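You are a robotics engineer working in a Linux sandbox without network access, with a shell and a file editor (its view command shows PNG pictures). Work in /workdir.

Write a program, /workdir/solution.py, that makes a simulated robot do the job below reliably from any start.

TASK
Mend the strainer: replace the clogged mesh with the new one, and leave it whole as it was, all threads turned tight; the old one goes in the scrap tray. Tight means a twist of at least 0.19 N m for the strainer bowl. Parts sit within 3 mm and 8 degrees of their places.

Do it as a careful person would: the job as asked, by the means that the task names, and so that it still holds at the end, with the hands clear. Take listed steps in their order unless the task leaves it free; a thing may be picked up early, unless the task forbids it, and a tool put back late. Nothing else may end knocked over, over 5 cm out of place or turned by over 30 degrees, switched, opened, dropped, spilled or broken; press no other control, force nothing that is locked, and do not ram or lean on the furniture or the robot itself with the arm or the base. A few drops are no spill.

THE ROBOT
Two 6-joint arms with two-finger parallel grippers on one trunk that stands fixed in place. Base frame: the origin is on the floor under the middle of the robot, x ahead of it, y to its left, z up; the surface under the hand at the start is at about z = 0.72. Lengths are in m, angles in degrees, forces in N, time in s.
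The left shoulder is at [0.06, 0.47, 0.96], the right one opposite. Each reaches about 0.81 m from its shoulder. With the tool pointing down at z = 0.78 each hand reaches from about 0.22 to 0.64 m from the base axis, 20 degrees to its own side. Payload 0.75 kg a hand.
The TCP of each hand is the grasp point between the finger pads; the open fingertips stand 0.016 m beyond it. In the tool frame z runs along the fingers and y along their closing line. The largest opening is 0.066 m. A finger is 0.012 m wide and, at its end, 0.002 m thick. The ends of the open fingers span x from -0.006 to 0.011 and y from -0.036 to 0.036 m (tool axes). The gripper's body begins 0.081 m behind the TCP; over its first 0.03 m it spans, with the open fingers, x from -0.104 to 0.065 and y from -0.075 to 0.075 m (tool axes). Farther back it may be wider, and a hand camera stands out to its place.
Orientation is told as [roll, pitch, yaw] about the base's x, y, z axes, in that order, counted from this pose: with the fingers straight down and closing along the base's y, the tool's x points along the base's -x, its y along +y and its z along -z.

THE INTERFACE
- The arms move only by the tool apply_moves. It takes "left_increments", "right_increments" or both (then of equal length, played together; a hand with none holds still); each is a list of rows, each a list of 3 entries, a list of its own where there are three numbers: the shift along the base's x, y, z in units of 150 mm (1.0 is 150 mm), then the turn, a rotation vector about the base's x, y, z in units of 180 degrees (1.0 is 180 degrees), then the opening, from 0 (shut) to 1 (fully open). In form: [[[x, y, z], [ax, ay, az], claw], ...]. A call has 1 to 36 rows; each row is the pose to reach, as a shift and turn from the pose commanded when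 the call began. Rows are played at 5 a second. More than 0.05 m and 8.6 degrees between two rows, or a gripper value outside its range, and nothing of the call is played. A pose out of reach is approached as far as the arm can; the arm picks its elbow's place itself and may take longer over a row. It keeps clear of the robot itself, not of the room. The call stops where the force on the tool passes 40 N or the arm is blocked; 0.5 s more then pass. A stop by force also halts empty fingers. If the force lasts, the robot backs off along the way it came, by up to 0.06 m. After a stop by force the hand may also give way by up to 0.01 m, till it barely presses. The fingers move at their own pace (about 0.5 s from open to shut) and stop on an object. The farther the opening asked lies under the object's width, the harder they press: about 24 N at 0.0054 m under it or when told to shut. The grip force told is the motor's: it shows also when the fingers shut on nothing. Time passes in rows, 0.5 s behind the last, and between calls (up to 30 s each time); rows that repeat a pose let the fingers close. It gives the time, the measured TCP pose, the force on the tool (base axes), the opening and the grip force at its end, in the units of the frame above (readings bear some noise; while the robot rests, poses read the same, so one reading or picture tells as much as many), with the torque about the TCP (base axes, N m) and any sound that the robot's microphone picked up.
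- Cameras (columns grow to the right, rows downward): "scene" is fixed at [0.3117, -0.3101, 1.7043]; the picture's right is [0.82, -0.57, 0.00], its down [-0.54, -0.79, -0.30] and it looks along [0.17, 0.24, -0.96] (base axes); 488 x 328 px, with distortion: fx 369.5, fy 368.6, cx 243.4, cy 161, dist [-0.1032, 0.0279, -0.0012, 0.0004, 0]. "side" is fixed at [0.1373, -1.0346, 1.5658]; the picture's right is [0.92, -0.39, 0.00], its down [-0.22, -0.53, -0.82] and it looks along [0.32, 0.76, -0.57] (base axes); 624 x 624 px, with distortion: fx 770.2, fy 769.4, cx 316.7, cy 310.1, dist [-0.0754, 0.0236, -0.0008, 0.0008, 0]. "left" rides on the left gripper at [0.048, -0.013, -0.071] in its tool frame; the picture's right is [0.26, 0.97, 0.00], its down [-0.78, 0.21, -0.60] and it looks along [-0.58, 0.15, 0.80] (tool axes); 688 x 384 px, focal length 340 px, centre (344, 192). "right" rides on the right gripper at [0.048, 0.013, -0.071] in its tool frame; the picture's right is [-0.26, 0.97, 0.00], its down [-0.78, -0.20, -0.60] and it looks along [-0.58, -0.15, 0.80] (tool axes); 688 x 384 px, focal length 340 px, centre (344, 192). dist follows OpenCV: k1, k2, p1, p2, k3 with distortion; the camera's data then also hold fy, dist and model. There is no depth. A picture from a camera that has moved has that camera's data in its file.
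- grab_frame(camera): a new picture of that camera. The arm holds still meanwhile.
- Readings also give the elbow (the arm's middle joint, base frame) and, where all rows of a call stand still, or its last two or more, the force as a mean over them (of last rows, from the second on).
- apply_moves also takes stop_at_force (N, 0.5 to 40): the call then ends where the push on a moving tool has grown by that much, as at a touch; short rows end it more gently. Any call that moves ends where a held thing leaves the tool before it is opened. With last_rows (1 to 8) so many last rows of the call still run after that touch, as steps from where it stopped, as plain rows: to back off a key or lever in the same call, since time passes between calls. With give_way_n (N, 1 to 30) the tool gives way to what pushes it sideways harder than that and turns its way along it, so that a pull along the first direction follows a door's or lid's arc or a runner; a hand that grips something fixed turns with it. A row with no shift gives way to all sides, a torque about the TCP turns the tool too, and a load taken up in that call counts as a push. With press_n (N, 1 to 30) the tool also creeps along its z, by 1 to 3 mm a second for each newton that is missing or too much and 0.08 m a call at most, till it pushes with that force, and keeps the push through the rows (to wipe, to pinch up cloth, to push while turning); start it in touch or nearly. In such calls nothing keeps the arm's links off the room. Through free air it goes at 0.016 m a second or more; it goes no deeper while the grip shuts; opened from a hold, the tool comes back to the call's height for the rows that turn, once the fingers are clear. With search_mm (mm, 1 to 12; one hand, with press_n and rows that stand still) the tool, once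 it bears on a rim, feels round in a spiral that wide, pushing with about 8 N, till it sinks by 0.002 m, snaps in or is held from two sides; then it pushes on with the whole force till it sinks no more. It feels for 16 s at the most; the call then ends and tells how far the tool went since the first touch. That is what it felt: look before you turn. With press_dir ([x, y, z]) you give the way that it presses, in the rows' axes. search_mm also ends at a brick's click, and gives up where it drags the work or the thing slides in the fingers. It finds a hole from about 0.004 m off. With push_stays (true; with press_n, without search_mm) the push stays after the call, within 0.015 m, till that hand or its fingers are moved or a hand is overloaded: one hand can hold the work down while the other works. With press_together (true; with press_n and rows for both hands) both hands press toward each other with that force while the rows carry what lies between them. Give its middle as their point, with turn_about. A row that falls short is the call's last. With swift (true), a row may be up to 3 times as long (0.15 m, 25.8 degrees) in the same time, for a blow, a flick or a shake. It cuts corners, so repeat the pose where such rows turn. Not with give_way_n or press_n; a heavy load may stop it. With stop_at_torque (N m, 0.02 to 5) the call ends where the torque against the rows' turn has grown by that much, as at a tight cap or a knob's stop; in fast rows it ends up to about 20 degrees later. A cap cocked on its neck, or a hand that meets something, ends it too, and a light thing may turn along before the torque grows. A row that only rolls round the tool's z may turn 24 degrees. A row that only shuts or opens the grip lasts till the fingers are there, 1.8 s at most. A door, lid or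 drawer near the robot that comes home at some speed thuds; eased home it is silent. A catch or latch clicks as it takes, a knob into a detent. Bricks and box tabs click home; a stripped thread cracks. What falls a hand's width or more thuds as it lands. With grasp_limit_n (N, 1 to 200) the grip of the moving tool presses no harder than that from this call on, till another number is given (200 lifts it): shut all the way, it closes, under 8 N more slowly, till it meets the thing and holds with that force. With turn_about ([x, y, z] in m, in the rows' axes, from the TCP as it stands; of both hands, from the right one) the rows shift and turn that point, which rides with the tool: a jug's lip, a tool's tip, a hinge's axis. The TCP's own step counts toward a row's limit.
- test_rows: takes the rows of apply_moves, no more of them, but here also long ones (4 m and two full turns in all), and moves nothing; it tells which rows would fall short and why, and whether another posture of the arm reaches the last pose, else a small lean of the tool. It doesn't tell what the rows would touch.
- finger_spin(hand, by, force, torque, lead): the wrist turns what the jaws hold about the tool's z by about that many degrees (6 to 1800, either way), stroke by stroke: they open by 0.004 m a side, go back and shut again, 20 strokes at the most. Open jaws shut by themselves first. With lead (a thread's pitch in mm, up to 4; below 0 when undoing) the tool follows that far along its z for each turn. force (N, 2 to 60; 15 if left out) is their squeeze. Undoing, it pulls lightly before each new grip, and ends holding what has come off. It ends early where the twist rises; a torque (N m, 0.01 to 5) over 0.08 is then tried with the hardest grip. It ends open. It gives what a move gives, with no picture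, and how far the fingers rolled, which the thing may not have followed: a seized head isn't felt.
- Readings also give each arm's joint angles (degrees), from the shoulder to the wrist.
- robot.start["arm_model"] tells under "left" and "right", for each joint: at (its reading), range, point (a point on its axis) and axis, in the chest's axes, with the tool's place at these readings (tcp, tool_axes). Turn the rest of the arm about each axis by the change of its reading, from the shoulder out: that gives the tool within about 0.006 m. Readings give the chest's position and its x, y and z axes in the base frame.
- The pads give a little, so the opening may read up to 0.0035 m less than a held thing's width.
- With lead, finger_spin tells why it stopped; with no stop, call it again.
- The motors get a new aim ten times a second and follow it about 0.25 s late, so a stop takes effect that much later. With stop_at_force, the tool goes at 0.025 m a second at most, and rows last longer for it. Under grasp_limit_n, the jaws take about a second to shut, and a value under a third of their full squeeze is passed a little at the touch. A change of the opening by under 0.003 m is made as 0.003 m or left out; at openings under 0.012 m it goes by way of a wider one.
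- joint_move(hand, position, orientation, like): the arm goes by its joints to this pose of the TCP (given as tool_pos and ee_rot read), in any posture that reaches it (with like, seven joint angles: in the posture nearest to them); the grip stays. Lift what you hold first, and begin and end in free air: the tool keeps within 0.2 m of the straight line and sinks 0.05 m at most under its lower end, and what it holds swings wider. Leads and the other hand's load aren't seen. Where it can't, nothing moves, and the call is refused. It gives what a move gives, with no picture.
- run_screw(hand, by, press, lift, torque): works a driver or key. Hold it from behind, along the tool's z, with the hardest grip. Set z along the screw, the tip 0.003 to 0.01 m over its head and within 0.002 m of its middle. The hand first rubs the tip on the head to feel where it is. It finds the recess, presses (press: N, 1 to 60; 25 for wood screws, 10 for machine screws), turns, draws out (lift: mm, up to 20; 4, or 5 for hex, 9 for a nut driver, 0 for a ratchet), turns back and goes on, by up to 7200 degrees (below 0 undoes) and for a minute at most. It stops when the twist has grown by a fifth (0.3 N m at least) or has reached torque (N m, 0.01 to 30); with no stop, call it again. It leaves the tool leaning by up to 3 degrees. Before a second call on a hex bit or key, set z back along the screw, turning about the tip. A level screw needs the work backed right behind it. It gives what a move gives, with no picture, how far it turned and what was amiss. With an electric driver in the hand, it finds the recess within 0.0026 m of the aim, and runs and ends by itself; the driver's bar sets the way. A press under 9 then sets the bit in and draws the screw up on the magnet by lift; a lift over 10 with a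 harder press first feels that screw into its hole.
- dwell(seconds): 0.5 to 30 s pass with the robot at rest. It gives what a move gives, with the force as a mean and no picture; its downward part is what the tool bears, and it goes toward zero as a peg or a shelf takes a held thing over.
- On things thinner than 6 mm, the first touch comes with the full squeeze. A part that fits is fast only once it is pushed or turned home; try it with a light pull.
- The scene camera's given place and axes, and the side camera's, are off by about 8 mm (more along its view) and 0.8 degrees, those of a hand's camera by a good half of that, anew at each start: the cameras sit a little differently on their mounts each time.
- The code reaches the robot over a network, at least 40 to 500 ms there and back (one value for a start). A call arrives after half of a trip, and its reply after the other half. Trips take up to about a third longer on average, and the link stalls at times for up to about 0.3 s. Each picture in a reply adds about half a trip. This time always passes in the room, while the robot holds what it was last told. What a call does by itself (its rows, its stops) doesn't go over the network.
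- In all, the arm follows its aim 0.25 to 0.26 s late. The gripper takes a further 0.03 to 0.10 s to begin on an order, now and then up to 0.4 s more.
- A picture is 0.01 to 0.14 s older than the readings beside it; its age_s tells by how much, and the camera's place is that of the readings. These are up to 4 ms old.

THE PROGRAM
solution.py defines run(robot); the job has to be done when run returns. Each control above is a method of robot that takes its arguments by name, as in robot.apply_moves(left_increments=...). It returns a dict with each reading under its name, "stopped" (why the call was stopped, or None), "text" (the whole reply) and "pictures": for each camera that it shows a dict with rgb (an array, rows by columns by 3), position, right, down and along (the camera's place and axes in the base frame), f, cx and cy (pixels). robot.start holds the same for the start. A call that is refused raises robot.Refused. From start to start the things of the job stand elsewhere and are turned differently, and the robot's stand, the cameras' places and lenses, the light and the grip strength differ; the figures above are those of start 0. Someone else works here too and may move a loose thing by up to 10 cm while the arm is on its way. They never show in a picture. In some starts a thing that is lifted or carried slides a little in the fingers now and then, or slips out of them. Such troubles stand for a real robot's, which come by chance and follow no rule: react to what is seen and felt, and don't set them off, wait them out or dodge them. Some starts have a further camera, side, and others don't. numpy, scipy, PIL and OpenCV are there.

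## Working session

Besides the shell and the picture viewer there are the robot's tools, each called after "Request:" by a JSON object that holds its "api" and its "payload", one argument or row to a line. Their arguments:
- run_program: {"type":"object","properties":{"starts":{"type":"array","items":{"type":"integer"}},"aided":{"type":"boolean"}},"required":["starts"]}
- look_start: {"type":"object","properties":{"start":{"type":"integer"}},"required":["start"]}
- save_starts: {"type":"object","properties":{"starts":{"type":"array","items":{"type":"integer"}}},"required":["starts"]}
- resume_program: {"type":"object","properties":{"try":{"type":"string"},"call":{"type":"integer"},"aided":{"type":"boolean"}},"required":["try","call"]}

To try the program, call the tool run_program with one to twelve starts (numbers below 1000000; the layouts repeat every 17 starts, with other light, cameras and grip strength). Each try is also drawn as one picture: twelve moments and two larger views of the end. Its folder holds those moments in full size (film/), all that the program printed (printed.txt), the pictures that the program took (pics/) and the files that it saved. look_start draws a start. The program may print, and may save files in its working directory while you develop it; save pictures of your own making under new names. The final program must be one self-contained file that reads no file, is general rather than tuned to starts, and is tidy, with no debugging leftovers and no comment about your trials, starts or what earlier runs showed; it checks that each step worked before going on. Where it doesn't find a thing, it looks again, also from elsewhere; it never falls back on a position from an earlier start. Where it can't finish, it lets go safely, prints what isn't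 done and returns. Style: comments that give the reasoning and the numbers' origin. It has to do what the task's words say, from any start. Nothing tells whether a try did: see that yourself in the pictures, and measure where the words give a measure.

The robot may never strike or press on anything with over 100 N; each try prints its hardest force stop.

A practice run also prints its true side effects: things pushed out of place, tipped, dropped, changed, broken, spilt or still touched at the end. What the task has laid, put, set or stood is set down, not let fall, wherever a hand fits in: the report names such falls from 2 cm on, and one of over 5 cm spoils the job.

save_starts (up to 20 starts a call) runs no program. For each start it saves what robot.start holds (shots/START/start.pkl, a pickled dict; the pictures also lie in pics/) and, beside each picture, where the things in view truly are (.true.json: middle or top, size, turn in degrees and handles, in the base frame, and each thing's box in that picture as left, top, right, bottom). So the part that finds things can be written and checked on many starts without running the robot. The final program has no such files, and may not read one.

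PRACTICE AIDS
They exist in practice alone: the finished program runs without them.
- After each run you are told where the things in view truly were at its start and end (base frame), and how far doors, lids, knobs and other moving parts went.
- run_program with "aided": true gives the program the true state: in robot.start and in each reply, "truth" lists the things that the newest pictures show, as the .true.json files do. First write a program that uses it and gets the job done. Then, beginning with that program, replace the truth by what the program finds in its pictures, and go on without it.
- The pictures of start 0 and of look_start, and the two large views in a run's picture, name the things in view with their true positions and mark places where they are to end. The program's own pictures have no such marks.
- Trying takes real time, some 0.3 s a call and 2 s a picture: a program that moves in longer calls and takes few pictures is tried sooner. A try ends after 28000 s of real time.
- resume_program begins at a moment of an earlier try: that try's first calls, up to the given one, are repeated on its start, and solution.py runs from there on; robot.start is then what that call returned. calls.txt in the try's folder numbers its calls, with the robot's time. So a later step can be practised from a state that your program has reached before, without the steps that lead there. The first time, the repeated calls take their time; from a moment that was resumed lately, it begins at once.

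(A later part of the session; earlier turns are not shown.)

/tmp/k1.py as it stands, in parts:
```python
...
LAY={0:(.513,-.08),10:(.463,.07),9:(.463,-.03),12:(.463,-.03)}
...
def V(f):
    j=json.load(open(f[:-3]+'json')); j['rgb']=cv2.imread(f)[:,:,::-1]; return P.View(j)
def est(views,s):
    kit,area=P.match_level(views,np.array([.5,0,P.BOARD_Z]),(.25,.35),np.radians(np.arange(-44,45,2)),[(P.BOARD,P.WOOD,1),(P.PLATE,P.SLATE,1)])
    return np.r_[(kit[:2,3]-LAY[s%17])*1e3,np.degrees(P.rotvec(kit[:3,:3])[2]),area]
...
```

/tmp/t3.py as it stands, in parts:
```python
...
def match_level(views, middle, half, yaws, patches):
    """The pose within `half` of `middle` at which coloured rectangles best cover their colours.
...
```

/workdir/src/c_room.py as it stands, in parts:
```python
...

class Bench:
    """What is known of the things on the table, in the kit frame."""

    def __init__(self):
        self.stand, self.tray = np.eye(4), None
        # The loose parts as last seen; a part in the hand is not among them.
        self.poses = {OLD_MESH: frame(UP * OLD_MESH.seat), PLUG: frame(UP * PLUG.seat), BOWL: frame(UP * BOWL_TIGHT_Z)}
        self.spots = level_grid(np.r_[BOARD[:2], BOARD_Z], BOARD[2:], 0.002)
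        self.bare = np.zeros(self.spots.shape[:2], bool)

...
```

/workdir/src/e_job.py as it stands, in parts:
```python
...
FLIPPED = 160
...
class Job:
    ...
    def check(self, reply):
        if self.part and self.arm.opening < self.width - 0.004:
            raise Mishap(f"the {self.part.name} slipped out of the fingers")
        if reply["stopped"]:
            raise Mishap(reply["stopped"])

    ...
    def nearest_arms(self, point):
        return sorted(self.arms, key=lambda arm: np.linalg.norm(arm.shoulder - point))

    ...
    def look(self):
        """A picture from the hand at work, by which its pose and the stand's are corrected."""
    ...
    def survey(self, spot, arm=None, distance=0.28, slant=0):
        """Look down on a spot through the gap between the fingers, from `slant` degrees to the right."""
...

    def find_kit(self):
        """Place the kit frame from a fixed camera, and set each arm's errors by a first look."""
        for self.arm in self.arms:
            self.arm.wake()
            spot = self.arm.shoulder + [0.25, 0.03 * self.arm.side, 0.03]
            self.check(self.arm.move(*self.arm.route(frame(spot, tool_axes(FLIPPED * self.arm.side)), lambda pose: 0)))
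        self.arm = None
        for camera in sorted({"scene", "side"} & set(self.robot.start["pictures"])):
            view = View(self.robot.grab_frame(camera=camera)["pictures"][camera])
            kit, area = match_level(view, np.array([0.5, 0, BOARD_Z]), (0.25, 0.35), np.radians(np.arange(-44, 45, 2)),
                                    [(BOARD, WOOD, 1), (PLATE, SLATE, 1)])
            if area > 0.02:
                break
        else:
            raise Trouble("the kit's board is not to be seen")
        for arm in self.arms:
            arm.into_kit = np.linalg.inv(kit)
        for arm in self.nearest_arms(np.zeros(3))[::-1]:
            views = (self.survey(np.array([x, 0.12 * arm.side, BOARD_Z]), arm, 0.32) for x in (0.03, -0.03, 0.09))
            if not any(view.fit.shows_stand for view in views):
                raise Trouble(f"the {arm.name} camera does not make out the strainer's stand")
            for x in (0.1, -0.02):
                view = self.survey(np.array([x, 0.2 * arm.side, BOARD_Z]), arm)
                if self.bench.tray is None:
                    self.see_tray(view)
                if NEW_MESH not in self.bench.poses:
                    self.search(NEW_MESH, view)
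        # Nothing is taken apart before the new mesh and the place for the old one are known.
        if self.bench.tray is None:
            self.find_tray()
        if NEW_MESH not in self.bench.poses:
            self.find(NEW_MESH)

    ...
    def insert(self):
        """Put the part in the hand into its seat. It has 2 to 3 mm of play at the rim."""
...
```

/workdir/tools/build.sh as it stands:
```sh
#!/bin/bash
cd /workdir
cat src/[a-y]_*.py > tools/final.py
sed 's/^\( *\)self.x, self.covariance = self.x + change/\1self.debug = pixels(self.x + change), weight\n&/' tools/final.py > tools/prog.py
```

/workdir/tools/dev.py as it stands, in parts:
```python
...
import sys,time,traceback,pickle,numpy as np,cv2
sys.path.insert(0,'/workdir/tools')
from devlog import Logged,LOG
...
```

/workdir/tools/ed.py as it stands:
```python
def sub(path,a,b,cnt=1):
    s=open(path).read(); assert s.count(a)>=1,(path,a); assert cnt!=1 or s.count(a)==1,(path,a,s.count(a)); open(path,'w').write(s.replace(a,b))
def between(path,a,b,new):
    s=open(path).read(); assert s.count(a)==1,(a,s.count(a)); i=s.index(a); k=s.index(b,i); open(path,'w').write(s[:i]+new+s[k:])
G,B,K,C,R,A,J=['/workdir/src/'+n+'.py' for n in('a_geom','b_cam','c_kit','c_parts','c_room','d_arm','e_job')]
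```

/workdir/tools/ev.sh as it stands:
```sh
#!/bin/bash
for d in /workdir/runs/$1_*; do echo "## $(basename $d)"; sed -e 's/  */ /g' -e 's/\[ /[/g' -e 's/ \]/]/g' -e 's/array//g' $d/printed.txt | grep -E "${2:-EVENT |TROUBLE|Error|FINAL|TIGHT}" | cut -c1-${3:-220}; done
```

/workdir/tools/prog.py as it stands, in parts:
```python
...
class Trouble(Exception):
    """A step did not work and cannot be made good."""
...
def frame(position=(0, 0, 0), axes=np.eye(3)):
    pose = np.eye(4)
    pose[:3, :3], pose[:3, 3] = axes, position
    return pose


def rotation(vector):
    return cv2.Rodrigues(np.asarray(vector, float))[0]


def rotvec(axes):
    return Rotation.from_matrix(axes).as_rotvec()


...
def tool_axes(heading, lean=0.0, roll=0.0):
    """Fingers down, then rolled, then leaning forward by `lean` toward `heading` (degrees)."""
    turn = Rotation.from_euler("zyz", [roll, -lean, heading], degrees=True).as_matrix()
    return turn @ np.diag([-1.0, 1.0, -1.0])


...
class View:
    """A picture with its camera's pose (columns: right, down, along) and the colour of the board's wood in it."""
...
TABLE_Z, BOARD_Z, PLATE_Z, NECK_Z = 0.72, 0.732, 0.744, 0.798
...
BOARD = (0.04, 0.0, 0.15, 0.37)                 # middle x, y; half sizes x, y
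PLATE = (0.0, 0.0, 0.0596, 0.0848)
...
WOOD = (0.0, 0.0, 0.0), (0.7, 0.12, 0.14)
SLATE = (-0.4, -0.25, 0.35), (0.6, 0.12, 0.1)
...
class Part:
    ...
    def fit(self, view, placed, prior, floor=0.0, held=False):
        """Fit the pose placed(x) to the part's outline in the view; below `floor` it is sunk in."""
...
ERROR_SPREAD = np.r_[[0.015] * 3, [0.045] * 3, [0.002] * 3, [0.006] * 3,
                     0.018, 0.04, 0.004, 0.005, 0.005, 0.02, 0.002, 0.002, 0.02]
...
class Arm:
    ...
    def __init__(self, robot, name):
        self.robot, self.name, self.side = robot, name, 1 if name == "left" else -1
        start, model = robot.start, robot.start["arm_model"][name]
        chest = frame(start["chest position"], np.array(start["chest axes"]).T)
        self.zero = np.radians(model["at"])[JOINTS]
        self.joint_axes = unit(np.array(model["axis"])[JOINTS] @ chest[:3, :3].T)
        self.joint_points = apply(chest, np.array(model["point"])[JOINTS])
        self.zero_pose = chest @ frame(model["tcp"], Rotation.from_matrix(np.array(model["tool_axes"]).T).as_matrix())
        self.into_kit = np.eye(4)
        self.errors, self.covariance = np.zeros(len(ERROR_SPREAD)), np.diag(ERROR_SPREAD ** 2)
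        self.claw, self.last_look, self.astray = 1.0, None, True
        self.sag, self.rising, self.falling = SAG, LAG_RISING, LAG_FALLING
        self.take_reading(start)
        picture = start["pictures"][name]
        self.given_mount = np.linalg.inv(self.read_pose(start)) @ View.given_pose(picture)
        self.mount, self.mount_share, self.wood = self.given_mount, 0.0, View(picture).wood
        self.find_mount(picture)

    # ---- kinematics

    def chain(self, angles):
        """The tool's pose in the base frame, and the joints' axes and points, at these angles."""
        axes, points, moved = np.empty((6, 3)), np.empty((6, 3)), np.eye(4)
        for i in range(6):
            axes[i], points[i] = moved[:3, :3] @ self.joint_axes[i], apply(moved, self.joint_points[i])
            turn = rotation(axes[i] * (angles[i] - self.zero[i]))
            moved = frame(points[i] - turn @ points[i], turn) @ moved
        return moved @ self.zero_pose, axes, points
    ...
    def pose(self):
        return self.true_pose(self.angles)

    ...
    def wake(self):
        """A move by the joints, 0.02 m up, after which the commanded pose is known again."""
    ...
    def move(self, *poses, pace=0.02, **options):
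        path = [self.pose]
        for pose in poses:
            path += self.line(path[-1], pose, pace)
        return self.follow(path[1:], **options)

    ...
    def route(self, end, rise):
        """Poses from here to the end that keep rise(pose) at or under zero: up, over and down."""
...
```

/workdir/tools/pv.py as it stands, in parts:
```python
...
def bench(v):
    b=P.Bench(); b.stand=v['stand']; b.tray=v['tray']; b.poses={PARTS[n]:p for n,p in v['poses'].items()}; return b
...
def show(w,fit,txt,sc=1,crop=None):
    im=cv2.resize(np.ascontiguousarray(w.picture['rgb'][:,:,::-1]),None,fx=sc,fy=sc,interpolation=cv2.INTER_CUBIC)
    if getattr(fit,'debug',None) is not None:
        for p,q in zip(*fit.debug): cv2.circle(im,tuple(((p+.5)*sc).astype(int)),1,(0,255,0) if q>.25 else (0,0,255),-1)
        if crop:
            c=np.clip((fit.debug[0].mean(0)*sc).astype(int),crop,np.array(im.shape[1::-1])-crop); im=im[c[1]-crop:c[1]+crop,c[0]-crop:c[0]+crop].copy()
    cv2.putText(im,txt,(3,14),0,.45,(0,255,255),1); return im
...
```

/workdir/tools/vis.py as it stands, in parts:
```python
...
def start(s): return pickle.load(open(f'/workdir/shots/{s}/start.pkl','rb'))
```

```bash
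cd /workdir; cat > /tmp/t4.py <<'EOF'
import sys; sys.path.insert(0,'/workdir/tools')
from ed import *
between(J,'    def find_kit(self):','            for x in (0.1, -0.02):','''    def find_kit(self):
        """Place the kit frame from the fixed cameras, and set each arm's errors by a first look."""
        for self.arm in self.arms:
            self.arm.wake()
            spot = self.arm.shoulder + [0.25, 0.03 * self.arm.side, 0.03]
            self.check(self.arm.move(*self.arm.route(frame(spot, tool_axes(FLIPPED * self.arm.side)), lambda pose: 0)))
        self.arm = None
        # The arms hide one part of the table where they stood, and another now: both pictures count.
        pictures = [reply["pictures"][camera] for camera in ("scene", "side") if camera in self.robot.start["pictures"]
                    for reply in (self.robot.start, self.robot.grab_frame(camera=camera))]
        kit = kit_pose(pictures)
        for arm in self.arms:
            arm.place_kit(kit)
        for arm in self.nearest_arms(np.zeros(3))[::-1]:
            for x in (0.03, -0.03, 0.09, 0.0):
                view = self.survey(np.array([x, 0.12 * arm.side, BOARD_Z]), arm, 0.32)
                if view.fit.shows_stand:
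                    break
                # What the hand saw instead helps to place the kit better.
                pictures.append(view.picture)
                kit = kit_pose(pictures)
                for other in self.arms:
                    if other is arm or other.last_look is None:
                        other.place_kit(kit)
            else:
                raise Trouble(f"the {arm.name} camera does not make out the strainer's stand")
''')
sub(R,'''class Bench:
''','''def kit_pose(pictures):
    """The kit frame in the base frame, to some 0.02 m: where its board and stand show within the arms' reach."""
    kit, area = match_level([View(picture) for picture in pictures], np.array([0.5, 0, BOARD_Z]), (0.25, 0.35),
                            np.radians(np.arange(-44, 45, 2)), [(BOARD, WOOD, 1), (PLATE, SLATE, 1)])
    if area < 0.02:
        raise Trouble("the kit's board is not to be seen")
    return kit


class Bench:
''')
sub(A,'''        self.into_kit = np.eye(4)
        self.errors, self.covariance = np.zeros(len(ERROR_SPREAD)), np.diag(ERROR_SPREAD ** 2)
        self.claw, self.last_look, self.astray = 1.0, None, True
''','''        self.place_kit(np.eye(4))
        self.claw, self.astray = 1.0, True
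''')
sub(A,'''    # ---- kinematics
''','''    def place_kit(self, kit):
        """Begin with this rough pose of the kit in the base frame, and with nothing known of the errors."""
        self.into_kit, self.last_look = np.linalg.inv(kit), None
        self.errors, self.covariance = np.zeros(len(ERROR_SPREAD)), np.diag(ERROR_SPREAD ** 2)

    # ---- kinematics
''')
EOF
python /tmp/t4.py; tools/build.sh; awk 'length>120 {print FILENAME": "FNR": "length}' src/*.py; cat tools/devlog.py; cat tools/x_stand.py | head -40
```

```text
import pickle, numpy as np, time
np.set_printoptions(precision=2,suppress=True,linewidth=200)
LOG=[]
class Logged:
    def __init__(s,robot): s.r=robot; s.start=robot.start; s.Refused=robot.Refused; s.n=0; s.truth={}; s.note(robot.start)
    def note(s,r):
        for t in r.get('truth',[]) or []:
            if 'centre' in t: s.truth[t['name']]=t
    def __getattr__(s,k):
        f=getattr(s.r,k)
        def g(**kw):
            r=f(**kw); s.n+=1; s.note(r); LOG.append((k,kw,{a:b for a,b in r.items() if a!='pictures'})); return r
        return g
    def tr(s,*names):
        return {n:(s.truth[n]['centre'],s.truth[n]['yaw'],s.truth[n]['tilt']) for n in names}
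# development only: makes the program's belief about the stand jump, as if someone had moved the stand
import sys,numpy as np, dev, prog as P
def make(salt=0):
    def main(rb):
        rng=np.random.default_rng(int(rb.start['pictures']['right']['rgb'].sum())+salt); j=P.Job(rb)
        def jump():
            a=rng.uniform(0,2*np.pi); d=rng.uniform(.04,.1)*np.array([np.cos(a)*.6,np.sin(a),0])
            j.bench.move_stand(P.shifted(j.bench.stand,d)); print('INJECT stand',dev.f(d))
            if j.arm: j.arm.errors[P.STAND][:2]+=d[:2]
        try:
            j.find_kit(); jump(); j.unscrew(); print('STEP DONE 0')
            j.park(P.BOWL); jump(); j.park(P.PLUG); print('STEP DONE 1')
            jump(); j.seat(P.PLUG); print('STEP DONE 2')
        except (P.Trouble,P.Mishap) as e: print('Giving up',e)
    return lambda robot: dev.run(robot,main)
```

```bash
cd /workdir; cat > tools/x_kit.py <<'EOF'
# development only: the first placing of the kit is made wrong, and the fixed cameras are blind afterwards
import sys,numpy as np, dev, prog as P
def make(salt=0):
    def main(rb):
        rng=np.random.default_rng(int(rb.start['pictures']['right']['rgb'].sum())+salt); j=P.Job(rb); real=P.kit_pose; n=[]
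        def kit_pose(pictures):
            if not n:
                n.append(len(pictures)); k=real(pictures); G=k.copy()
                d=np.array([rng.uniform(-.08,.1),rng.choice([-1,1])*rng.uniform(.1,.22),0]); yaw=rng.uniform(-.4,.4)
                print('INJECT kit',dev.f(k[:2,3]),dev.f(d),round(np.degrees(yaw))); return P.frame(k[:3,3]+d,P.rotation(P.UP*yaw))
            k=real(pictures[n[0]:]); print('INJECT replaced',dev.f(k[:2,3]),round(np.degrees(P.rotvec(k[:3,:3])[2]))); return k
        P.kit_pose=kit_pose
        try:
            j.find_kit(); print('STEP DONE', dev.cmp(P.NEW_MESH,j.bench.poses[P.NEW_MESH]))
        except (P.Trouble,P.Mishap) as e: print('Giving up',e)
    return lambda robot: dev.run(robot,main)
EOF
cat > solution.py <<'EOF'
import sys; sys.path.insert(0,'/workdir/tools')
import x_kit
run=x_kit.make()
EOF
```

```text
(no output)
```

Request:
{"api": "run_program", "payload": {
  "starts": [308,259,145,274,316,306,309,315],
  "aided": true
}}

```text
start 308: the program ran to its end; ended at 90 s after 27 calls; force stops 0; side effects: none; picture: runs/043_start308/film.png
truly, at the start (base frame, m): new mesh middle [0.553, 0.086, 0.765], turned 95.0 degrees; mesh plug middle [0.463, -0.08, 0.852], turned -90.0 degrees; strainer bowl middle [0.463, -0.08, 0.831], turned -90.0 degrees; clogged mesh middle [0.463, -0.08, 0.815], turned -90.0 degrees; scrap tray top [0.533, -0.33, 0.736], turned -90.0 degrees; strainer stand middle [0.463, -0.08, 0.765], turned -90.0 degrees; strainer kit board middle [0.503, -0.08, 0.732], turned -90.0 degrees
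truly, at the end (base frame, m): new mesh middle [0.553, 0.086, 0.765], turned 95.0 degrees; mesh plug middle [0.463, -0.08, 0.852], turned -90.0 degrees; strainer bowl middle [0.463, -0.08, 0.831], turned -90.0 degrees; clogged mesh middle [0.463, -0.08, 0.815], turned -90.0 degrees; scrap tray top [0.533, -0.33, 0.736], turned -90.0 degrees; scrap tray middle [0.533, -0.33, 0.744], turned -90.0 degrees; strainer stand middle [0.463, -0.08, 0.765], turned -90.0 degrees; strainer kit board middle [0.503, -0.08, 0.732], turned -90.0 degrees; red thermometer middle [0.598, 0.496, 0.743], turned -90.0 degrees; blue valve cap middle [0.583, 0.565, 0.735], turned -90.0 degrees; blue thermometer middle [0.598, 0.424, 0.743], turned -90.0 degrees; blue valve cap middle [0.583, 0.63, 0.735], turned -90.0 degrees; square parts block middle [0.629, 0.46, 0.733], turned -90.0 degrees; air vent middle [0.66, 0.496, 0.762], turned -90.0 degrees; air vent middle [0.66, 0.424, 0.762], turned -90.0 degrees; blue valve cap middle [0.648, 0.565, 0.735], turned -90.0 degrees

start 259: the program ran to its end; ended at 91 s after 26 calls; force stops 0; side effects: none; picture: runs/043_start259/film.png
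truly, at the start (base frame, m): new mesh middle [0.428, 0.204, 0.765], turned 177.0 degrees; mesh plug middle [0.413, -0.03, 0.852], turned -90.0 degrees; strainer bowl middle [0.413, -0.03, 0.831], turned -90.0 degrees; clogged mesh middle [0.413, -0.03, 0.815], turned -90.0 degrees; scrap tray top [0.483, -0.28, 0.736], turned -90.0 degrees; strainer stand middle [0.413, -0.03, 0.765], turned -90.0 degrees; strainer kit board middle [0.453, -0.03, 0.732], turned -90.0 degrees; scrap tray middle [0.483, -0.28, 0.744], turned -90.0 degrees
truly, at the end (base frame, m): new mesh middle [0.428, 0.204, 0.765], turned 177.0 degrees; mesh plug middle [0.413, -0.03, 0.852], turned -90.0 degrees; strainer bowl middle [0.413, -0.03, 0.831], turned -90.0 degrees; clogged mesh middle [0.413, -0.03, 0.815], turned -90.0 degrees; scrap tray top [0.483, -0.28, 0.736], turned -90.0 degrees; scrap tray middle [0.483, -0.28, 0.744], turned -90.0 degrees; strainer stand middle [0.413, -0.03, 0.765], turned -90.0 degrees; strainer kit board middle [0.453, -0.03, 0.732], turned -90.0 degrees; blue thermometer middle [0.548, 0.474, 0.743], turned -90.0 degrees; red thermometer middle [0.548, 0.546, 0.743], turned -90.0 degrees; blue valve cap middle [0.533, 0.615, 0.735], turned -90.0 degrees; air vent middle [0.61, 0.474, 0.762], turned -90.0 degrees; square parts block middle [0.579, 0.51, 0.733], turned -90.0 degrees; air vent middle [0.61, 0.546, 0.762], turned -90.0 degrees; blue valve cap middle [0.533, 0.68, 0.735], turned -90.0 degrees; blue valve cap middle [0.598, 0.615, 0.735], turned -90.0 degrees

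start 145: the program ran to its end; ended at 56 s after 13 calls; force stops 0; side effects: none; picture: runs/043_start145/film.png
truly, at the start (base frame, m): new mesh middle [0.449, 0.17, 0.765], turned 36.0 degrees; mesh plug middle [0.463, -0.03, 0.852], turned -90.0 degrees; strainer bowl middle [0.463, -0.03, 0.831], turned -90.0 degrees; clogged mesh middle [0.463, -0.03, 0.815], turned -90.0 degrees; scrap tray top [0.533, -0.28, 0.736], turned -90.0 degrees; scrap tray middle [0.533, -0.28, 0.744], turned -90.0 degrees; strainer stand middle [0.463, -0.03, 0.765], turned -90.0 degrees; strainer kit board middle [0.503, -0.03, 0.732], turned -90.0 degrees
truly, at the end (base frame, m): new mesh middle [0.449, 0.17, 0.765], turned 36.0 degrees; mesh plug middle [0.463, -0.03, 0.852], turned -90.0 degrees; strainer bowl middle [0.463, -0.03, 0.831], turned -90.0 degrees; clogged mesh middle [0.463, -0.03, 0.815], turned -90.0 degrees; scrap tray top [0.533, -0.28, 0.736], turned -90.0 degrees; scrap tray middle [0.533, -0.28, 0.744], turned -90.0 degrees

start 274: the program ran to its end; ended at 45 s after 11 calls; force stops 0; side effects: none; picture: runs/043_start274/film.png
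truly, at the start (base frame, m): new mesh middle [0.553, 0.086, 0.765], turned 95.0 degrees; mesh plug middle [0.463, -0.08, 0.852], turned -90.0 degrees; strainer bowl middle [0.463, -0.08, 0.831], turned -90.0 degrees; clogged mesh middle [0.463, -0.08, 0.815], turned -90.0 degrees; scrap tray top [0.533, -0.33, 0.736], turned -90.0 degrees; strainer stand middle [0.463, -0.08, 0.765], turned -90.0 degrees; strainer kit board middle [0.503, -0.08, 0.732], turned -90.0 degrees; scrap tray middle [0.533, -0.33, 0.744], turned -90.0 degrees
truly, at the end (base frame, m): new mesh middle [0.553, 0.086, 0.765], turned 95.0 degrees; mesh plug middle [0.463, -0.08, 0.852], turned -90.0 degrees; strainer bowl middle [0.463, -0.08, 0.831], turned -90.0 degrees; clogged mesh middle [0.463, -0.08, 0.815], turned -90.0 degrees; scrap tray top [0.533, -0.33, 0.736], turned -90.0 degrees; strainer stand middle [0.463, -0.08, 0.765], turned -90.0 degrees; strainer kit board middle [0.503, -0.08, 0.732], turned -90.0 degrees; scrap tray middle [0.533, -0.33, 0.744], turned -90.0 degrees

start 316: the program ran to its end; ended at 45 s after 11 calls; force stops 0; side effects: none; picture: runs/043_start316/film.png
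truly, at the start (base frame, m): new mesh middle [0.547, 0.312, 0.765], turned -143.0 degrees; mesh plug middle [0.463, 0.07, 0.852], turned -90.0 degrees; strainer bowl middle [0.463, 0.07, 0.831], turned -90.0 degrees; clogged mesh middle [0.463, 0.07, 0.815], turned -90.0 degrees; scrap tray top [0.533, -0.18, 0.736], turned -90.0 degrees; strainer stand middle [0.463, 0.07, 0.765], turned -90.0 degrees; strainer kit board middle [0.503, 0.07, 0.732], turned -90.0 degrees; scrap tray middle [0.533, -0.18, 0.744], turned -90.0 degrees
truly, at the end (base frame, m): new mesh middle [0.547, 0.312, 0.765], turned -143.0 degrees; mesh plug middle [0.463, 0.07, 0.852], turned -90.0 degrees; strainer bowl middle [0.463, 0.07, 0.831], turned -90.0 degrees; clogged mesh middle [0.463, 0.07, 0.815], turned -90.0 degrees; scrap tray top [0.533, -0.18, 0.736], turned -90.0 degrees; strainer stand middle [0.463, 0.07, 0.765], turned -90.0 degrees; strainer kit board middle [0.503, 0.07, 0.732], turned -90.0 degrees; scrap tray middle [0.533, -0.18, 0.744], turned -90.0 degrees; blue thermometer middle [0.598, 0.574, 0.743], turned -90.0 degrees; red thermometer middle [0.598, 0.646, 0.743], turned -90.0 degrees; air vent middle [0.66, 0.574, 0.762], turned -90.0 degrees; square parts block middle [0.629, 0.61, 0.733], turned -90.0 degrees; blue valve cap middle [0.583, 0.715, 0.735], turned -90.0 degrees; air vent middle [0.66, 0.646, 0.762], turned -90.0 degrees

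start 306: the program ran to its end; ended at 119 s after 33 calls; force stops 0; side effects: none; picture: runs/043_start306/film.png
truly, at the start (base frame, m): new mesh middle [0.463, 0.127, 0.765], turned 154.0 degrees; mesh plug middle [0.513, -0.08, 0.852], turned -90.0 degrees; strainer bowl middle [0.513, -0.08, 0.831], turned -90.0 degrees; clogged mesh middle [0.513, -0.08, 0.815], turned -90.0 degrees; scrap tray top [0.583, -0.33, 0.736], turned -90.0 degrees; strainer stand middle [0.513, -0.08, 0.765], turned -90.0 degrees; strainer kit board middle [0.553, -0.08, 0.732], turned -90.0 degrees
truly, at the end (base frame, m): new mesh middle [0.463, 0.127, 0.765], turned 154.0 degrees; mesh plug middle [0.513, -0.08, 0.852], turned -90.0 degrees; strainer bowl middle [0.513, -0.08, 0.831], turned -90.0 degrees; clogged mesh middle [0.513, -0.08, 0.815], turned -90.0 degrees; scrap tray top [0.583, -0.33, 0.736], turned -90.0 degrees; strainer stand middle [0.513, -0.08, 0.765], turned -90.0 degrees; strainer kit board middle [0.553, -0.08, 0.732], turned -90.0 degrees; blue thermometer middle [0.648, 0.424, 0.743], turned -90.0 degrees; air vent middle [0.71, 0.424, 0.762], turned -90.0 degrees; scrap tray middle [0.583, -0.33, 0.744], turned -90.0 degrees; square parts block middle [0.679, 0.46, 0.733], turned -90.0 degrees; red thermometer middle [0.648, 0.496, 0.743], turned -90.0 degrees; air vent middle [0.71, 0.496, 0.762], turned -90.0 degrees

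start 309: the program ran to its end; ended at 66 s after 18 calls; force stops 0; side effects: none; picture: runs/043_start309/film.png
truly, at the start (base frame, m): new mesh middle [0.495, 0.131, 0.765], turned -26.0 degrees; mesh plug middle [0.413, -0.13, 0.852], turned -90.0 degrees; strainer bowl middle [0.413, -0.13, 0.831], turned -90.0 degrees; clogged mesh middle [0.413, -0.13, 0.815], turned -90.0 degrees; scrap tray top [0.483, -0.38, 0.736], turned -90.0 degrees; strainer stand middle [0.413, -0.13, 0.765], turned -90.0 degrees; strainer kit board middle [0.453, -0.13, 0.732], turned -90.0 degrees; scrap tray middle [0.483, -0.38, 0.744], turned -90.0 degrees; blue thermometer middle [0.548, 0.374, 0.743], turned -90.0 degrees
truly, at the end (base frame, m): new mesh middle [0.495, 0.131, 0.765], turned -26.0 degrees; mesh plug middle [0.413, -0.13, 0.852], turned -90.0 degrees; strainer bowl middle [0.413, -0.13, 0.831], turned -90.0 degrees; scrap tray top [0.483, -0.38, 0.736], turned -90.0 degrees; red thermometer middle [0.548, 0.446, 0.743], turned -90.0 degrees; blue valve cap middle [0.533, 0.515, 0.735], turned -90.0 degrees; blue thermometer middle [0.548, 0.374, 0.743], turned -90.0 degrees; scrap tray middle [0.483, -0.38, 0.744], turned -90.0 degrees; blue valve cap middle [0.533, 0.58, 0.735], turned -90.0 degrees; square parts block middle [0.579, 0.41, 0.733], turned -90.0 degrees; air vent middle [0.61, 0.446, 0.762], turned -90.0 degrees; air vent middle [0.61, 0.374, 0.762], turned -90.0 degrees; blue valve cap middle [0.598, 0.515, 0.735], turned -90.0 degrees; blue valve cap middle [0.598, 0.58, 0.735], turned -90.0 degrees; red handle middle [0.661, 0.555, 0.73], turned -94.0 degrees; strainer stand middle [0.413, -0.13, 0.765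], turned -90.0 degrees

start 315: the program ran to its end; ended at 53 s after 17 calls; force stops 0; side effects: none; picture: runs/043_start315/film.png
truly, at the start (base frame, m): new mesh middle [0.449, 0.17, 0.765], turned 36.0 degrees; mesh plug middle [0.463, -0.03, 0.852], turned -90.0 degrees; strainer bowl middle [0.463, -0.03, 0.831], turned -90.0 degrees; clogged mesh middle [0.463, -0.03, 0.815], turned -90.0 degrees; scrap tray top [0.533, -0.28, 0.736], turned -90.0 degrees; strainer stand middle [0.463, -0.03, 0.765], turned -90.0 degrees; scrap tray middle [0.533, -0.28, 0.744], turned -90.0 degrees; strainer kit board middle [0.503, -0.03, 0.732], turned -90.0 degrees
truly, at the end (base frame, m): new mesh middle [0.449, 0.17, 0.765], turned 36.0 degrees; mesh plug middle [0.463, -0.03, 0.852], turned -90.0 degrees; strainer bowl middle [0.463, -0.03, 0.831], turned -90.0 degrees; clogged mesh middle [0.463, -0.03, 0.815], turned -90.0 degrees; scrap tray top [0.533, -0.28, 0.736], turned -90.0 degrees; strainer stand middle [0.463, -0.03, 0.765], turned -90.0 degrees; strainer kit board middle [0.503, -0.03, 0.732], turned -90.0 degrees; blue thermometer middle [0.598, 0.474, 0.743], turned -90.0 degrees; red thermometer middle [0.598, 0.546, 0.743], turned -90.0 degrees; blue valve cap middle [0.583, 0.615, 0.735], turned -90.0 degrees; square parts block middle [0.629, 0.51, 0.733], turned -90.0 degrees; blue valve cap middle [0.583, 0.68, 0.735], turned -90.0 degrees; air vent middle [0.66, 0.474, 0.762], turned -90.0 degrees; air vent middle [0.66, 0.546, 0.762], turned -90.0 degrees; leaflet middle [0.784, -0.019, 0.853], turned -89.0 degrees; blue valve cap middle [0.648, 0.615, 0.735], turned -90.0 degrees
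```

```bash
cd /workdir; tools/ev.sh 043 'INJECT|look#|STEP|Giving|CRASH|Error' 150
```

```text
## 043_start145
INJECT kit [468.0 -60.0] [-61.4 -201.9 0.0] -22
look#0 c11 survey left 34/234 UNSOUND chg [0.0 0.0 0.0] stand [0.0 0.0] true [0.0 0.0] -90.0
INJECT replaced [252.0 348.0] 44
Giving up the hand has met something
## 043_start259
INJECT kit [416.0 -24.0] [-12.4 -143.0 0.0] -7
look#0 c11 survey left 88/206 UNSOUND chg [0.0 0.0 0.0] stand [0.0 0.0] true [-0.0 0.0] -90.0
INJECT replaced [416.0 -48.0] 10
look#1 c13 survey left 122/138 ok chg [-22.1 -10.2 1.5] stand [1.5 2.5] true [-0.0 0.0] -90.0
look#2 c15 survey left 125/128 ok chg [-16.3 -1.1 -2.0] stand [-0.7 -1.8] true [-0.0 0.0] -90.0
look#3 c17 survey left 71/71 ok chg [0.7 1.9 -3.2] stand [-0.3 -1.9] true [-0.0 0.0] -90.0
look#4 c19 survey left 66/67 ok chg [2.3 -0.1 0.7] stand [-0.1 -1.9] true [-0.0 0.0] -90.0
look#5 c22 survey right 231/232 ok chg [27.3 -21.8 2.2] stand [-0.9 -0.0] true [-0.0 0.0] -90.0
look#6 c24 survey right 223/229 ok chg [8.9 6.3 0.6] stand [-0.3 1.5] true [-0.0 0.0] -90.0
look#7 c26 survey right 78/88 ok chg [0.4 -8.1 1.1] stand [-0.4 1.4] true [-0.0 0.0] -90.0
STEP DONE at [15.0 234.0 765.0] tilt 0 err [-0.0 0.0 0.0] truetilt 0
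## 043_start274
INJECT kit [460.0 -112.0] [-69.7 -190.1 0.0] -2
look#0 c11 survey left 49/91 UNSOUND chg [0.0 0.0 0.0] stand [0.0 0.0] true [0.0 0.0] -90.0
Giving up the kit's board is not to be seen
## 043_start306
INJECT kit [516.0 -76.0] [96.1 207.1 0.0] 13
look#0 c11 survey right 6/246 UNSOUND chg [0.0 0.0 0.0] stand [0.0 0.0] true [0.0 0.0] -90.0
INJECT replaced [500.0 312.0] 0
look#1 c13 survey right 34/41 UNSOUND chg [0.0 0.0 0.0] stand [0.0 0.0] true [0.0 0.0] -90.0
INJECT replaced [500.0 -72.0] 0
look#2 c15 survey right 141/143 ok chg [-17.2 13.4 -3.6] stand [-0.9 1.0] true [0.0 0.0] -90.0
look#3 c17 survey right 186/196 ok chg [2.9 -0.6 0.4] stand [-0.8 1.2] true [0.0 0.0] -90.0
look#4 c19 survey right 184/199 ok chg [-0.4 -0.3 1.1] stand [-0.8 1.2] true [0.0 0.0] -90.0
look#5 c21 survey right 132/135 ok chg [1.3 -0.1 0.3] stand [-0.8 1.3] true [0.0 0.0] -90.0
look#6 c23 survey right 115/141 ok chg [-0.0 -1.4 -0.6] stand [-0.6 1.3] true [0.0 0.0] -90.0
look#7 c27 survey left 179/179 ok chg [-16.3 5.5 0.8] stand [-0.9 -1.1] true [0.0 0.0] -90.0
look#8 c29 survey left 198/202 ok chg [1.6 -1.5 -0.9] stand [-0.8 -2.0] true [0.0 0.0] -90.0
look#9 c31 survey left 68/68 ok chg [-0.5 0.9 -0.1] stand [-0.7 -2.0] true [0.0 0.0] -90.0
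look#10 c33 survey left 65/67 ok chg [0.2 0.5 -0.1] stand [-0.7 -1.9] true [0.0 0.0] -90.0
STEP DONE at [-50.6 206.5 765.0] tilt 0 err [-0.6 -0.5 -0.0] truetilt 0
## 043_start308
INJECT kit [468.0 -68.0] [9.4 -170.0 0.0] -9
look#0 c11 survey left 98/224 UNSOUND chg [0.0 0.0 0.0] stand [0.0 0.0] true [0.0 0.0] -90.0
INJECT replaced [460.0 -68.0] 2
look#1 c13 survey left 114/133 ok chg [-9.7 9.2 6.0] stand [0.3 -1.4] true [0.0 0.0] -90.0
look#2 c15 survey left 183/187 ok chg [-1.5 0.3 -1.9] stand [-0.4 -2.2] true [0.0 0.0] -90.0
look#3 c17 survey left 198/208 ok chg [-0.1 -1.2 -0.7] stand [-0.5 -1.8] true [0.0 0.0] -90.0
look#4 c19 survey left 59/59 ok chg [-0.2 0.4 -0.3] stand [-0.5 -1.8] true [0.0 0.0] -90.0
look#5 c23 survey right 235/235 ok chg [0.8 8.7 -1.5] stand [-0.7 -0.2] true [0.0 0.0] -90.0
look#6 c25 survey right 201/208 ok chg [4.2 4.2 0.1] stand [-0.5 1.3] true [0.0 0.0] -90.0
look#7 c27 survey right 103/121 ok chg [0.3 -0.8 2.4] stand [0.4 4.3] true [0.0 0.0] -90.0
STEP DONE at [90.4 165.0 765.3] tilt 0 err [0.4 -1.0 0.3] truetilt 0
## 043_start309
INJECT kit [424.0 -116.0] [-59.7 -179.1 0.0] 18
look#0 c11 survey left 17/154 UNSOUND chg [0.0 0.0 0.0] stand [0.0 0.0] true [-0.0 0.0] -90.0
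INJECT replaced [332.0 340.0] -12
look#1 c14 survey left 11/145 UNSOUND chg [0.0 0.0 0.0] stand [0.0 0.0] true [-0.0 0.0] -90.0
INJECT replaced [364.0 348.0] -18
look#2 c16 survey left 14/190 UNSOUND chg [0.0 0.0 0.0] stand [0.0 0.0] true [-0.0 0.0] -90.0
INJECT replaced [348.0 324.0] -6
look#3 c18 survey left 59/201 UNSOUND chg [0.0 0.0 0.0] stand [0.0 0.0] true [-0.0 0.0] -90.0
INJECT replaced [336.0 336.0] -12
Giving up the left camera does not make out the strainer's stand
## 043_start315
INJECT kit [468.0 0.0] [-72.4 208.3 0.0] -8
look#0 c11 survey right 62/129 UNSOUND chg [0.0 0.0 0.0] stand [0.0 0.0] true [0.0 0.0] -90.0
INJECT replaced [452.0 348.0] 2
look#1 c13 survey right 29/40 UNSOUND chg [0.0 0.0 0.0] stand [0.0 0.0] true [0.0 0.0] -90.0
INJECT replaced [452.0 348.0] 2
look#2 c15 survey right 38/60 UNSOUND chg [0.0 0.0 0.0] stand [0.0 0.0] true [0.0 0.0] -90.0
INJECT replaced [452.0 348.0] 2
look#3 c17 survey right 32/47 UNSOUND chg [0.0 0.0 0.0] stand [0.0 0.0] true [0.0 0.0] -90.0
INJECT replaced [452.0 348.0] 2
Giving up the right camera does not make out the strainer's stand
## 043_start316
INJECT kit [472.0 84.0] [-68.0 110.7 0.0] -15
look#0 c11 survey right 4/111 UNSOUND chg [0.0 0.0 0.0] stand [0.0 0.0] true [0.0 0.0] -90.0
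Giving up the kit's board is not to be seen
```

```bash
cd /workdir; cat > /tmp/k2.py <<'EOF'
import sys; sys.path.insert(0,'/tmp')
from k1 import *
np.set_printoptions(suppress=True)
def H(v,t):
    v.hidden=cv2.blur(v.image,(3,3)).max(2)<t; return v
for d in sorted(glob.glob('runs/043*')):
    s=int(d.split('start')[1]); fs=sorted(f for f in glob.glob(d+'/pics/*.png') if ('left' in f or 'right' in f) and '000_' not in f)
    print(s,*[np.round(est([H(V(fs[0]),t)],s),3) for t in (0,50,70)])
for s,d in ((308,'042_start308'),(259,'043_start259'),(145,'043_start145')):
    f=sorted(glob.glob('runs/'+d+'/pics/*_scene.png'))[1]
    print(s,*[np.round(est([H(V(f),t)],s),3) for t in (0,50,70)])
EOF
python /tmp/k2.py
```

```text
145 [-211.     378.      44.       0.021] [ -3.    -22.     -2.      0.056] [ -3.    -22.     -2.      0.055]
259 [  3.    -18.     10.      0.074] [  3.    -14.      4.      0.075] [  3.    -14.      4.      0.075]
274 [ -55.    -268.     -44.       0.016] [1.    8.    0.    0.047] [ 1.    12.     0.     0.046]
306 [-13.    392.      0.      0.049] [-5.    16.     2.     0.082] [-5.    16.     2.     0.082]
308 [-3.    12.     2.     0.066] [1.    8.    0.    0.065] [1.    8.    0.    0.065]
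309 [-81.    470.    -12.      0.035] [-121.     314.      14.       0.056] [-81.    314.    -24.      0.053]
315 [-11.    378.      2.      0.029] [ 1.    14.     2.     0.046] [ 1.    14.     2.     0.046]
316 [181.    258.      0.      0.009] [ 5.    10.     2.     0.041] [ 5.    10.     2.     0.041]
308 [161.    116.     44.      0.069] [-3.    20.     0.     0.085] [ 1.    20.     0.     0.085]
259 [ 3.    38.     0.     0.108] [ 3.    38.     0.     0.108] [ 7.    34.     0.     0.106]
145 [  9.    -62.      0.      0.169] [  9.    -62.      0.      0.169] [  9.    -62.      0.      0.169]
```

```bash
cd /workdir; cat > /tmp/t5.py <<'EOF'
import sys; sys.path.insert(0,'/workdir/tools')
from ed import *
sub(R,'''    kit, area = match_level([View(picture) for picture in pictures], np.array([0.5, 0, BOARD_Z]), (0.25, 0.35),
                            np.radians(np.arange(-44, 45, 2)), [(BOARD, WOOD, 1), (PLATE, SLATE, 1)])
''','''    views = [View(picture) for picture in pictures]
    for view in views:
        # The robot is black (under 60 of 255), and tells nothing of what lies behind it.
        view.hidden = cv2.blur(view.image, (3, 3)).max(2) < 60
    kit, area = match_level(views, np.array([0.5, 0, BOARD_Z]), (0.25, 0.35), np.radians(np.arange(-44, 45, 2)),
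                            [(BOARD, WOOD, 1), (PLATE, SLATE, 1)])
    # A tenth of the board must show.
''')
EOF
python /tmp/t5.py; tools/build.sh; cat > /tmp/k3.py <<'EOF'
import sys; sys.path.insert(0,'/tmp')
from k1 import *
np.set_printoptions(suppress=True)
seen=set(); res=[]
for d in sorted(glob.glob('runs/*'))[::-1]:
    s=int(d.split('start')[1].split('_')[0]); fs=sorted(glob.glob(d+'/pics/*_scene.png'))
    if s in seen or len(fs)!=2 or int(os.path.basename(d)[:3])<20: continue
    seen.add(s); a,b,c=V(fs[0]),V(fs[1]),V(d+'/pics/000_side.png'); r=[]
    for v in ([a],[b],[a,b],[a,b,c]):
        k=P.kit_pose([x.picture for x in v]); r.append(np.r_[(k[:2,3]-LAY[s%17])*1e3,np.degrees(P.rotvec(k[:3,:3])[2])])
    res.append(r)
    if np.abs(np.array(r)[1:,:2]).max()>35: print(s,np.round(a.pose[:3,3],1),*[np.round(x,3) for x in r])
res=np.array(res); print(len(res)); print(res.mean(0).round(1)); print(res.std(0).round(1)); print(np.abs(res).max(0).round(1))
EOF
python /tmp/k3.py
```

```text
274 [ 0.2 -0.2  1.7] [-19. -36.   0.] [-19. -36.   0.] [-19. -36.   0.] [ -3. -32.   0.]
145 [0.4 0.5 1.4] [  9. -62.   0.] [  9. -62.   0.] [  9. -62.   0.] [  5. -26.   2.]
74
[[ 4.3 -1.2  0.6]
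 [ 1.5 -2.3  0. ]
 [ 1.6 -2.7  0. ]
 [ 2.7 -1.1  0. ]]
[[21.7 17.3  5.1]
 [ 9.9 15.2  0.4]
 [ 9.8 14.6  0.4]
 [ 7.1 10.7  0.6]]
[[171.  78.  44.]
 [ 27.  62.   2.]
 [ 27.  62.   2.]
 [ 21.  32.   2.]]
```

```bash
cd /workdir; cp tools/wrapper.txt solution.py
```

```text
(no output)
```

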